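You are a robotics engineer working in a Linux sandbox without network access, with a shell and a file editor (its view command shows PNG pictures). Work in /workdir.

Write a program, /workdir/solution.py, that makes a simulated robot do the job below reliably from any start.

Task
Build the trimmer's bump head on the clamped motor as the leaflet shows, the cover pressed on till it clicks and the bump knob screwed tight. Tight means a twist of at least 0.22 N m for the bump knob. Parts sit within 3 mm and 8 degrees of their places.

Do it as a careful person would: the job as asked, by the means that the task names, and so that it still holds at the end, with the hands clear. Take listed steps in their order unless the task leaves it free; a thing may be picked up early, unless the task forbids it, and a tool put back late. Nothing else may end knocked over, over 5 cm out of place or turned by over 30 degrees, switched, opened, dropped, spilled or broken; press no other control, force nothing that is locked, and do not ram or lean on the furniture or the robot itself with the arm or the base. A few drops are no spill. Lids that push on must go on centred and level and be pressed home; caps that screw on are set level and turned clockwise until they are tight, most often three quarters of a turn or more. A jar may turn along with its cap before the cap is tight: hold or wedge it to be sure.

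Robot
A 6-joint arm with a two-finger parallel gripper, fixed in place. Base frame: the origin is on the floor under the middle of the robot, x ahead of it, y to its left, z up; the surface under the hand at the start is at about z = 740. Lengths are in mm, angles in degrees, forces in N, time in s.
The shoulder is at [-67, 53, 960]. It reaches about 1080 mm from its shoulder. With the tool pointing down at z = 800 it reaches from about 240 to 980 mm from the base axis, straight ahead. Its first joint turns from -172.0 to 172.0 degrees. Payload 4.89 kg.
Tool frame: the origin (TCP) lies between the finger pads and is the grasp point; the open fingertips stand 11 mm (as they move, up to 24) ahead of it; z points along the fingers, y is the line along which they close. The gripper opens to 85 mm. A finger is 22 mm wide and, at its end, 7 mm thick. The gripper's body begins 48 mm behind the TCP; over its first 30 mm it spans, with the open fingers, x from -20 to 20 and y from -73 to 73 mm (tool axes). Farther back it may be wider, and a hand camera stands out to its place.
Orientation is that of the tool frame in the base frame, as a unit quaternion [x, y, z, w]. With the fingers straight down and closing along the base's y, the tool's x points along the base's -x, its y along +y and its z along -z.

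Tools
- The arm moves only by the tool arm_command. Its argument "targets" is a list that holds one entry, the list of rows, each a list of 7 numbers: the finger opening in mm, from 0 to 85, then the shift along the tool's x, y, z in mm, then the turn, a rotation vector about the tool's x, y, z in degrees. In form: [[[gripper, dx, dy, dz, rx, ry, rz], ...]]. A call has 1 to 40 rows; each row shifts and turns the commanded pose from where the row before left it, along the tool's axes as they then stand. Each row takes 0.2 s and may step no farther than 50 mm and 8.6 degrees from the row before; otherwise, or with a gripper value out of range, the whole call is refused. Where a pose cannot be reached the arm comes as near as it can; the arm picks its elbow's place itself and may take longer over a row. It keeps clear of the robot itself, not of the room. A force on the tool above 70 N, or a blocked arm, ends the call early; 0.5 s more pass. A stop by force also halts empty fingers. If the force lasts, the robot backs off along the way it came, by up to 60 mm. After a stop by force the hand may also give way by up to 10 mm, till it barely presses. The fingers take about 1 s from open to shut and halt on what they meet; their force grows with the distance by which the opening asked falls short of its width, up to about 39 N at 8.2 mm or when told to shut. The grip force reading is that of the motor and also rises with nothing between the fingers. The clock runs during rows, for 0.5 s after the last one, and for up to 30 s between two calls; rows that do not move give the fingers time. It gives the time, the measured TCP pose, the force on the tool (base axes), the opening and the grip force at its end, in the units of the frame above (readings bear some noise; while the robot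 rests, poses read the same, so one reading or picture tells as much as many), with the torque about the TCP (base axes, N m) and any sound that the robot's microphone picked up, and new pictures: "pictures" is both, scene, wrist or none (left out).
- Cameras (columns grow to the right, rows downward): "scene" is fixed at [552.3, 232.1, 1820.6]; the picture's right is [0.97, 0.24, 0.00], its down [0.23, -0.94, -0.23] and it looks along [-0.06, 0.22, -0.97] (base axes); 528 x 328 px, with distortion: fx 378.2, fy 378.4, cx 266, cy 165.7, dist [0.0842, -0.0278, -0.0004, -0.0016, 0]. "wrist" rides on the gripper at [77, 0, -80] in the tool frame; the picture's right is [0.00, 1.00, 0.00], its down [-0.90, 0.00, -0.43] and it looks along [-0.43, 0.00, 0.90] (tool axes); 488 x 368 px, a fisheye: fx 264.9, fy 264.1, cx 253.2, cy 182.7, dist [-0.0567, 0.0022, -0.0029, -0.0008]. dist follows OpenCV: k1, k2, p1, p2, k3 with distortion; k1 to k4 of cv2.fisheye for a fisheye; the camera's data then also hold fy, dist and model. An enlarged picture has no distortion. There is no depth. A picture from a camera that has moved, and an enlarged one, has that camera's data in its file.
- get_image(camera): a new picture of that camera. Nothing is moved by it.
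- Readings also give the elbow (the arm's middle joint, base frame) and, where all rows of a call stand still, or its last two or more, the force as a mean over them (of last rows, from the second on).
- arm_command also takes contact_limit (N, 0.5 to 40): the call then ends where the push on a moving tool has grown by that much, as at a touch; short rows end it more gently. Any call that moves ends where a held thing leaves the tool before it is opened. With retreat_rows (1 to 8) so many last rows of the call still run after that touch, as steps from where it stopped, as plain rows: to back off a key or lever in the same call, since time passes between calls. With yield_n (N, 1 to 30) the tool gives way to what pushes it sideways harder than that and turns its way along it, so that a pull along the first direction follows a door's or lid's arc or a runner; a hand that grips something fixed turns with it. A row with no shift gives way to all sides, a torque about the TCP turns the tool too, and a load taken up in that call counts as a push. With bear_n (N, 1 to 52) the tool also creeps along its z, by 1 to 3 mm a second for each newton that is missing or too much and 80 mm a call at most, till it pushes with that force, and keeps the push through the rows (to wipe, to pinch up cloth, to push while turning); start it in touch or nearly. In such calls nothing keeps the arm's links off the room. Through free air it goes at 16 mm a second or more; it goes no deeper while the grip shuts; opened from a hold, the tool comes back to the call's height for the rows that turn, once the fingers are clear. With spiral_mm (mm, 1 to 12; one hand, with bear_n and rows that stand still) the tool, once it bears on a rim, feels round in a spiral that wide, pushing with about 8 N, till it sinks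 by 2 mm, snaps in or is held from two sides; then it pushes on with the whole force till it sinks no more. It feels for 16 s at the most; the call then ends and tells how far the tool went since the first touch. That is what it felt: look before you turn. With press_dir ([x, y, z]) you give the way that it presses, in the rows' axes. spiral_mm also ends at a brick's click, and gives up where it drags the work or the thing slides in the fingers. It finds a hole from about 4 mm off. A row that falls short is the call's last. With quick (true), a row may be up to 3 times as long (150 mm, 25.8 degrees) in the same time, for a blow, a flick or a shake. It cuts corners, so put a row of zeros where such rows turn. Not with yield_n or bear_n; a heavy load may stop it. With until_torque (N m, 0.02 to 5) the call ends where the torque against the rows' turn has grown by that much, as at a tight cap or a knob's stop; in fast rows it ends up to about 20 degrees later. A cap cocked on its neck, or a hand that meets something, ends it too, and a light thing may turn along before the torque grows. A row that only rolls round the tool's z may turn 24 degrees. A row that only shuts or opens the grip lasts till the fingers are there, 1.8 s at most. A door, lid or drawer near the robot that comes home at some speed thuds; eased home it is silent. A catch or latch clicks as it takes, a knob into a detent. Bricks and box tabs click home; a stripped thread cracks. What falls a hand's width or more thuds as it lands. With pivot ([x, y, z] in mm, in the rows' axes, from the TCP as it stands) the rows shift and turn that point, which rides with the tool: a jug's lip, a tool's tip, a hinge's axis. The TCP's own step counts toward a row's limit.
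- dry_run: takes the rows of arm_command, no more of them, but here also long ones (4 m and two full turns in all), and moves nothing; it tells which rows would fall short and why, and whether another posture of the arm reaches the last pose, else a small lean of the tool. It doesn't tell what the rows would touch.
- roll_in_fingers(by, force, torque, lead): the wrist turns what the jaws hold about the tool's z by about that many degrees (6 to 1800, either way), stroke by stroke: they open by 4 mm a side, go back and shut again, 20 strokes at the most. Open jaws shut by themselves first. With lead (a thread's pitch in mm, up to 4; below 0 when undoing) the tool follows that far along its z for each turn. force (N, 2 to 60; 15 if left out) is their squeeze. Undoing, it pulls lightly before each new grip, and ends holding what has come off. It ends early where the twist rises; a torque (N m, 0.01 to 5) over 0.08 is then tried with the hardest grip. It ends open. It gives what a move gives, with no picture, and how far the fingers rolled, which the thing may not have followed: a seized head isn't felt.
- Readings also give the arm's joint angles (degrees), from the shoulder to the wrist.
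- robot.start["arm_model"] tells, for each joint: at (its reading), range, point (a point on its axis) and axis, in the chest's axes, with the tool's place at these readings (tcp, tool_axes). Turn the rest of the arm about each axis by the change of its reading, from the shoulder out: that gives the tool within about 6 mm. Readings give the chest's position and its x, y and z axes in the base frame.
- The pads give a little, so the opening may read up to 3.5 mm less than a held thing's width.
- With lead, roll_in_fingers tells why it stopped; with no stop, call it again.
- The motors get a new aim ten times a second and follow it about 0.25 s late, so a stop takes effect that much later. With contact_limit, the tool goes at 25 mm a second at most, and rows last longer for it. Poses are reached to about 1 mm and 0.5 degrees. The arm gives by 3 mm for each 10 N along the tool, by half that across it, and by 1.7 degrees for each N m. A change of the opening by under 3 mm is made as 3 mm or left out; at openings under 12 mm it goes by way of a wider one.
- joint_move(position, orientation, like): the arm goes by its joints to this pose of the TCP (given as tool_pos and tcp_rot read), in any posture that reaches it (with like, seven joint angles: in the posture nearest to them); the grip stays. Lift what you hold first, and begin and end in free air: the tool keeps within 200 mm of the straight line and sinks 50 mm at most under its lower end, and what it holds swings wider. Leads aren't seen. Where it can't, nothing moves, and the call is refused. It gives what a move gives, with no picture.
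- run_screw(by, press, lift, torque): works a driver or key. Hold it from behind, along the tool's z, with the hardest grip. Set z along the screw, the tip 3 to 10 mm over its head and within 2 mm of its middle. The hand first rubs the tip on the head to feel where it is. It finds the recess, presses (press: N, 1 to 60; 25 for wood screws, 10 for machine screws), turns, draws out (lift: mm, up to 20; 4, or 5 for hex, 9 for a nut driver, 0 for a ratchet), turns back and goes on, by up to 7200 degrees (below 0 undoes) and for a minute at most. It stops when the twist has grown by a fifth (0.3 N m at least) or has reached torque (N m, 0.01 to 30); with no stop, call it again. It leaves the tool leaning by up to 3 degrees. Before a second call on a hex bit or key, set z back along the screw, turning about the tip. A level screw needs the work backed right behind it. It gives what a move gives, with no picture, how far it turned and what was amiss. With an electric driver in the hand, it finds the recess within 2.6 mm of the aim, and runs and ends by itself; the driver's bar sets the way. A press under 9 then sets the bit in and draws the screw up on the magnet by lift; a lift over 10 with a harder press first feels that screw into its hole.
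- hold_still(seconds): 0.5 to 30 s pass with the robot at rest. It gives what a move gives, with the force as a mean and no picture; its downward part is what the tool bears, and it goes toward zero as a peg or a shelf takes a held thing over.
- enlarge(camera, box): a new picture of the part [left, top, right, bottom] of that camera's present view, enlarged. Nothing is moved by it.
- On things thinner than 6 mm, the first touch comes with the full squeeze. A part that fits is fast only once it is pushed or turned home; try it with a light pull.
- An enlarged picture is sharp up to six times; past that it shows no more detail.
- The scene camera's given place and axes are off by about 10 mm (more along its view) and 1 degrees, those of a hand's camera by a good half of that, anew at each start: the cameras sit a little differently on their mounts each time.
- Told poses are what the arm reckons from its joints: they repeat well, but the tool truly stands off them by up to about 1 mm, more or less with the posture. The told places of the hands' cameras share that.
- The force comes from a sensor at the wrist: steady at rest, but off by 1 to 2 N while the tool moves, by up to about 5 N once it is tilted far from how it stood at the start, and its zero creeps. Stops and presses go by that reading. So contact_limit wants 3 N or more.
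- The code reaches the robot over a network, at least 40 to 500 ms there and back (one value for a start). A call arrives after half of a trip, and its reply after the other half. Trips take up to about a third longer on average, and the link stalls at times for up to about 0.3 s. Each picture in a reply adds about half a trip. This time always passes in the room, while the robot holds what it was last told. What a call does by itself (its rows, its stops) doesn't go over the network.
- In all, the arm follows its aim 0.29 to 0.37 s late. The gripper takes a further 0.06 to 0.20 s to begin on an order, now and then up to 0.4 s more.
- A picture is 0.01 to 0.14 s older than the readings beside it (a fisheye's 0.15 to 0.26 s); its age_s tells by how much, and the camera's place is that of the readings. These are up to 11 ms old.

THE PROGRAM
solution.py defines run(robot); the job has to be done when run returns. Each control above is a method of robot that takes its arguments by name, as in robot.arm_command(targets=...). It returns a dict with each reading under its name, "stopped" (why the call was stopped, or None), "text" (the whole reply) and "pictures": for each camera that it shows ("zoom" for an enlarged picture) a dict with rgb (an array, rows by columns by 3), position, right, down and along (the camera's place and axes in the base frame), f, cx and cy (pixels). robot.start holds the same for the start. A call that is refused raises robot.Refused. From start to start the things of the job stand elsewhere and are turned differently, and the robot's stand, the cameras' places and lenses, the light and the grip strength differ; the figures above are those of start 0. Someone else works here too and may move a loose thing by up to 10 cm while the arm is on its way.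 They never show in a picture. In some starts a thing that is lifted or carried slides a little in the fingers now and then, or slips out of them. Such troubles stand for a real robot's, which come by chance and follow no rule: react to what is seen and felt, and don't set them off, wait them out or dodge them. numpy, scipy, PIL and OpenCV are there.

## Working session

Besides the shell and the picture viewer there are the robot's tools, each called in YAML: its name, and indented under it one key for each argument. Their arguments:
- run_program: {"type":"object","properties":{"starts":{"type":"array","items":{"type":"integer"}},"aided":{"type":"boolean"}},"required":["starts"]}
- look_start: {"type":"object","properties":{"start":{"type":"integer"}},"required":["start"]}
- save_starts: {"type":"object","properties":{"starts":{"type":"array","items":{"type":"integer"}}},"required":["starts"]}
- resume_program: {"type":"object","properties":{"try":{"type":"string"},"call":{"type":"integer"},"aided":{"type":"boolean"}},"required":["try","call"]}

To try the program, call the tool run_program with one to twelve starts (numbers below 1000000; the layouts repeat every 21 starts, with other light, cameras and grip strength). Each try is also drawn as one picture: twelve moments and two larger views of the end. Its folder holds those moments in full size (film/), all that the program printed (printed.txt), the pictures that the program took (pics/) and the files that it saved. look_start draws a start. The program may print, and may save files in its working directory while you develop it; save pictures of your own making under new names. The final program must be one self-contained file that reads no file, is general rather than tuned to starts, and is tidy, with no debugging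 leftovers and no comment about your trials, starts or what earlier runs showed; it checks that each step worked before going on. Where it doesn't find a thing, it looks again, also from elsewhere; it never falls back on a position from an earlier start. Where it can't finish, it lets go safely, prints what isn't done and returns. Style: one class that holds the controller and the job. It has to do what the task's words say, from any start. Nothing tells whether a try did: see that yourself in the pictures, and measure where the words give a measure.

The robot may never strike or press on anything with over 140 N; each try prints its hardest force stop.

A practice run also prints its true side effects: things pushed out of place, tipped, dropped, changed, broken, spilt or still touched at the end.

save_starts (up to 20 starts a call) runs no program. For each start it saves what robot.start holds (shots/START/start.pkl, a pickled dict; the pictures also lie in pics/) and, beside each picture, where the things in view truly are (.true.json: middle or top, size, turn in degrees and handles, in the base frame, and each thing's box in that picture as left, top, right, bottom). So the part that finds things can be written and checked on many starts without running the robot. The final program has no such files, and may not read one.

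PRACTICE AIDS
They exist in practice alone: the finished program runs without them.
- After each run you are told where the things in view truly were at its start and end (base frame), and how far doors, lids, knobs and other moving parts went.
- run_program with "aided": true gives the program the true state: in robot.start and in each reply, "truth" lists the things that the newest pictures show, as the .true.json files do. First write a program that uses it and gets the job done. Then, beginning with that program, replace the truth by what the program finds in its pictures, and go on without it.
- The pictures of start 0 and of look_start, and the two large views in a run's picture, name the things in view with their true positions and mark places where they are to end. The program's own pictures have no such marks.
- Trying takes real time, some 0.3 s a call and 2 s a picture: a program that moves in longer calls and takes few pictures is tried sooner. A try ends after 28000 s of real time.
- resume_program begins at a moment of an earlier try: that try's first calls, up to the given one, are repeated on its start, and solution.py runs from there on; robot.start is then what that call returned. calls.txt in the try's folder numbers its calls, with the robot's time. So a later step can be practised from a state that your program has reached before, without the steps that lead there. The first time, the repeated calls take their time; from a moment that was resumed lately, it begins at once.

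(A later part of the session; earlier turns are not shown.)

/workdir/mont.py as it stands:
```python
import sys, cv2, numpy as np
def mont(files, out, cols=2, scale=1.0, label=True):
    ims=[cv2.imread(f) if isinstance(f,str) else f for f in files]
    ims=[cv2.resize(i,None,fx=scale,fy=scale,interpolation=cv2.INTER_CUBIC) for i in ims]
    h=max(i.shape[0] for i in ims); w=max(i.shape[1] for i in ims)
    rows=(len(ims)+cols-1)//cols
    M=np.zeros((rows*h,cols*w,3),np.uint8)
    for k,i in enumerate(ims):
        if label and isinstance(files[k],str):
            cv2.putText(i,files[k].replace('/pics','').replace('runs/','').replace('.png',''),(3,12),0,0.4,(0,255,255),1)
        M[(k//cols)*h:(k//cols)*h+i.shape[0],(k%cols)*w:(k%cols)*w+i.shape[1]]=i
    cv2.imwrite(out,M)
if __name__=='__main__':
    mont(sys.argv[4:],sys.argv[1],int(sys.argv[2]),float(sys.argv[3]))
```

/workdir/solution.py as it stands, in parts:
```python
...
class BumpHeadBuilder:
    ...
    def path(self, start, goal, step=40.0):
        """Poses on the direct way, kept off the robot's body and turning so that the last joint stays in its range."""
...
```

View /workdir/v/insp.png

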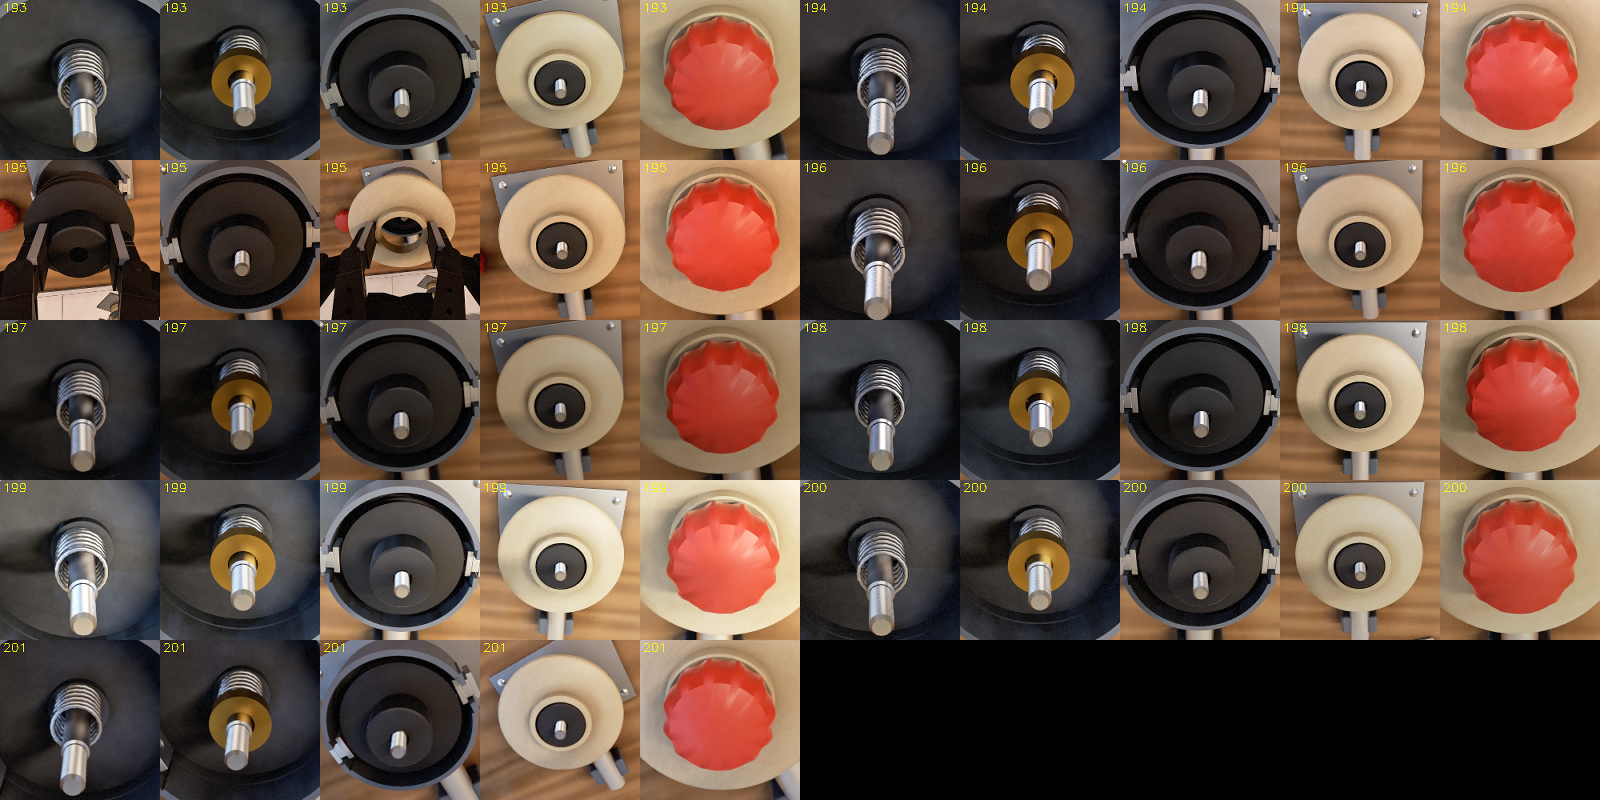

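View /workdir/runs/045_start195/film.png

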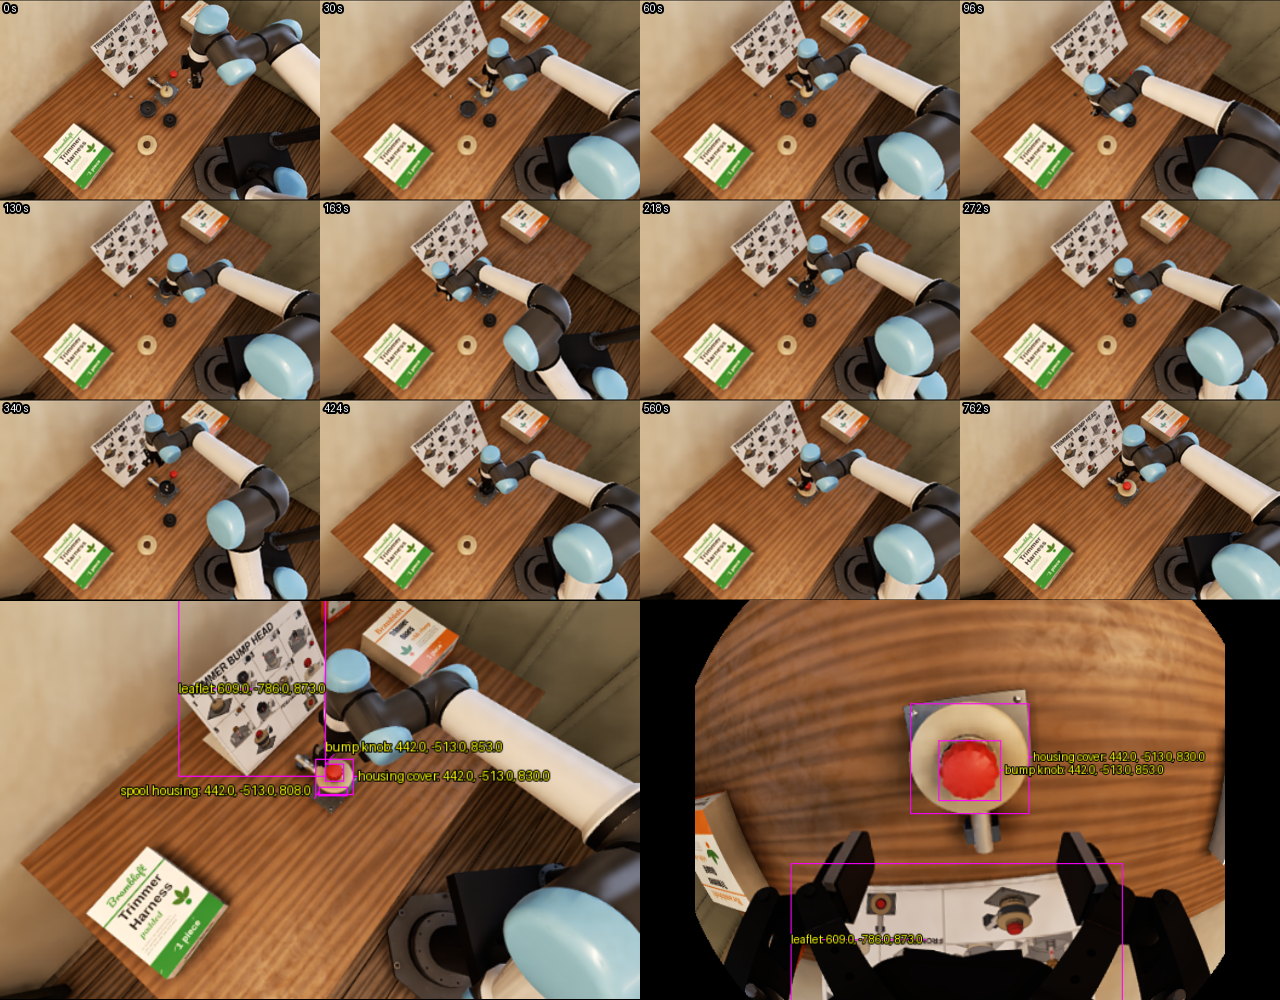

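```bash
cd /workdir; grep -n -v "arm_command" runs/045_start195/calls.txt | tail -70; ls runs/045_start195
```

```text
17:17 13.9 s enlarge
18:18 14.5 s enlarge
21:21 26.3 s enlarge
23:23 29.5 s enlarge
24:24 30.3 s enlarge
26:26 33.3 s enlarge
27:27 34.3 s enlarge
29:29 37.7 s enlarge
30:30 38.8 s enlarge
32:32 42.3 s enlarge
33:33 43.3 s enlarge
36:36 49.7 s enlarge
37:37 50.9 s enlarge
39:39 55.1 s enlarge
40:40 56.2 s enlarge
42:42 59.8 s enlarge
43:43 61.1 s enlarge
45:45 64.2 s enlarge
46:46 65.5 s enlarge
49:49 71.6 s enlarge
50:50 73.0 s enlarge
54:54 93.5 s enlarge
57:57 101.5 s enlarge
68:68 119.7 s enlarge
75:75 141.2 s enlarge
80:80 152.4 s enlarge
84:84 159.5 s enlarge
86:86 163.3 s enlarge
87:87 164.2 s enlarge
90:90 170.7 s enlarge
91:91 172.1 s enlarge
95:95 179.7 s enlarge
97:97 183.5 s enlarge
104:104 196.7 s enlarge
113:113 212.8 s enlarge
119:119 222.0 s enlarge
123:123 230.6 s enlarge
125:125 234.4 s enlarge
138:138 255.4 s enlarge
147:147 272.2 s enlarge
152:152 280.2 s enlarge
156:156 287.6 s enlarge
158:158 291.1 s enlarge
165:165 303.9 s enlarge
174:174 325.5 s enlarge
179:179 333.6 s enlarge
183:183 342.0 s enlarge
185:185 346.3 s enlarge
196:196 363.2 s enlarge
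202:202 377.5 s enlarge
207:207 385.5 s enlarge
211:211 392.1 s enlarge
213:213 394.6 s enlarge
225:225 413.9 s enlarge
229:229 429.8 s enlarge
234:234 437.6 s enlarge
238:238 445.2 s enlarge
240:240 448.7 s enlarge
247:247 463.2 s enlarge
253:253 478.1 s enlarge
266:266 501.6 s enlarge
270:270 508.3 s enlarge
272:272 511.9 s enlarge
285:285 533.6 s enlarge
289:289 541.1 s enlarge
300:300 614.9 s roll_in_fingers
308:308 677.4 s roll_in_fingers
311:311 731.4 s roll_in_fingers
319:319 743.1 s hold_still
329:329 760.0 s enlarge
calls.txt
film
film.png
pics
printed.txt
solution.py
```

```bash
cd /workdir; export OMP_NUM_THREADS=1; python3 - <<'E'
import glob,cv2,numpy as np,sys
sys.path.insert(0,'.')
from mont import mont
p='runs/045_start195'
calls=[l.split() for l in open(p+'/calls.txt') if l[0].isdigit()]
n=[int(c[0]) for c in calls if c[-1]=='enlarge']
files=sorted(glob.glob(p+'/pics/*_zoom.png'),key=lambda f:int(f.split('/')[-1].split('_')[0]))
out=[]
for c,f in zip(n,files):
    if c in (119,152,179,207,234,266,329,80):
        im=(255*(cv2.resize(cv2.imread(f),(300,300))/255)**0.7).astype(np.uint8); cv2.putText(im,str(c),(3,14),0,0.5,(0,255,255)); out.append(im)
mont(out,'v/insp195.png',4,1.0)
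E
grep -n -i -E "truth|start [0-9]|trial|run [0-9]|open\(|pickle|imwrite|imread" solution.py
```

```text
(no output)
```

View /workdir/v/insp195.png

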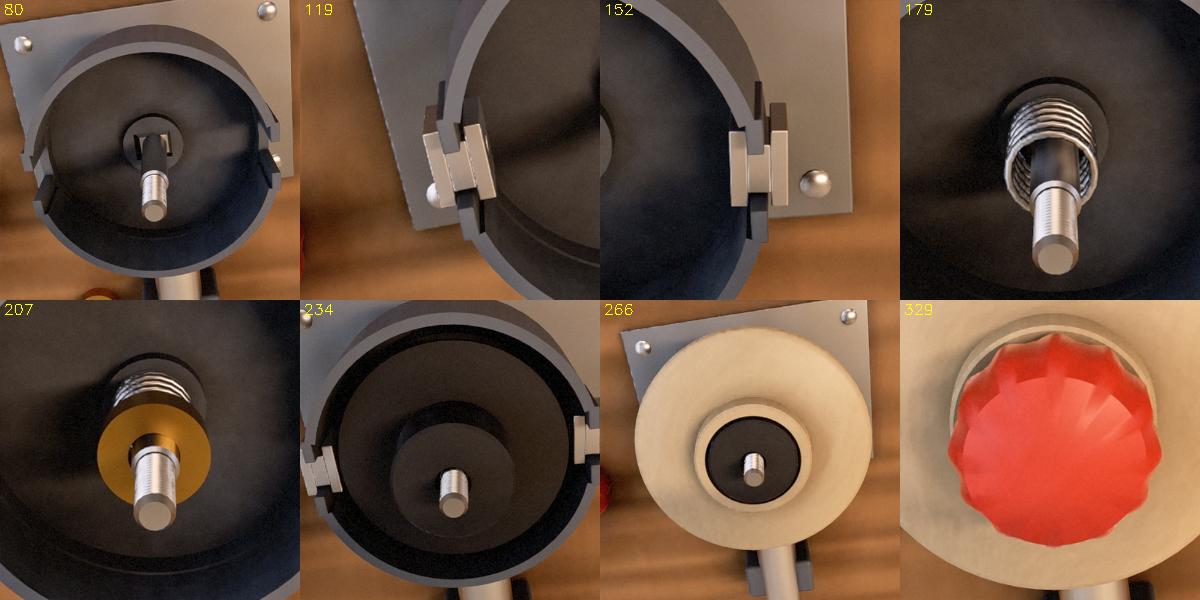

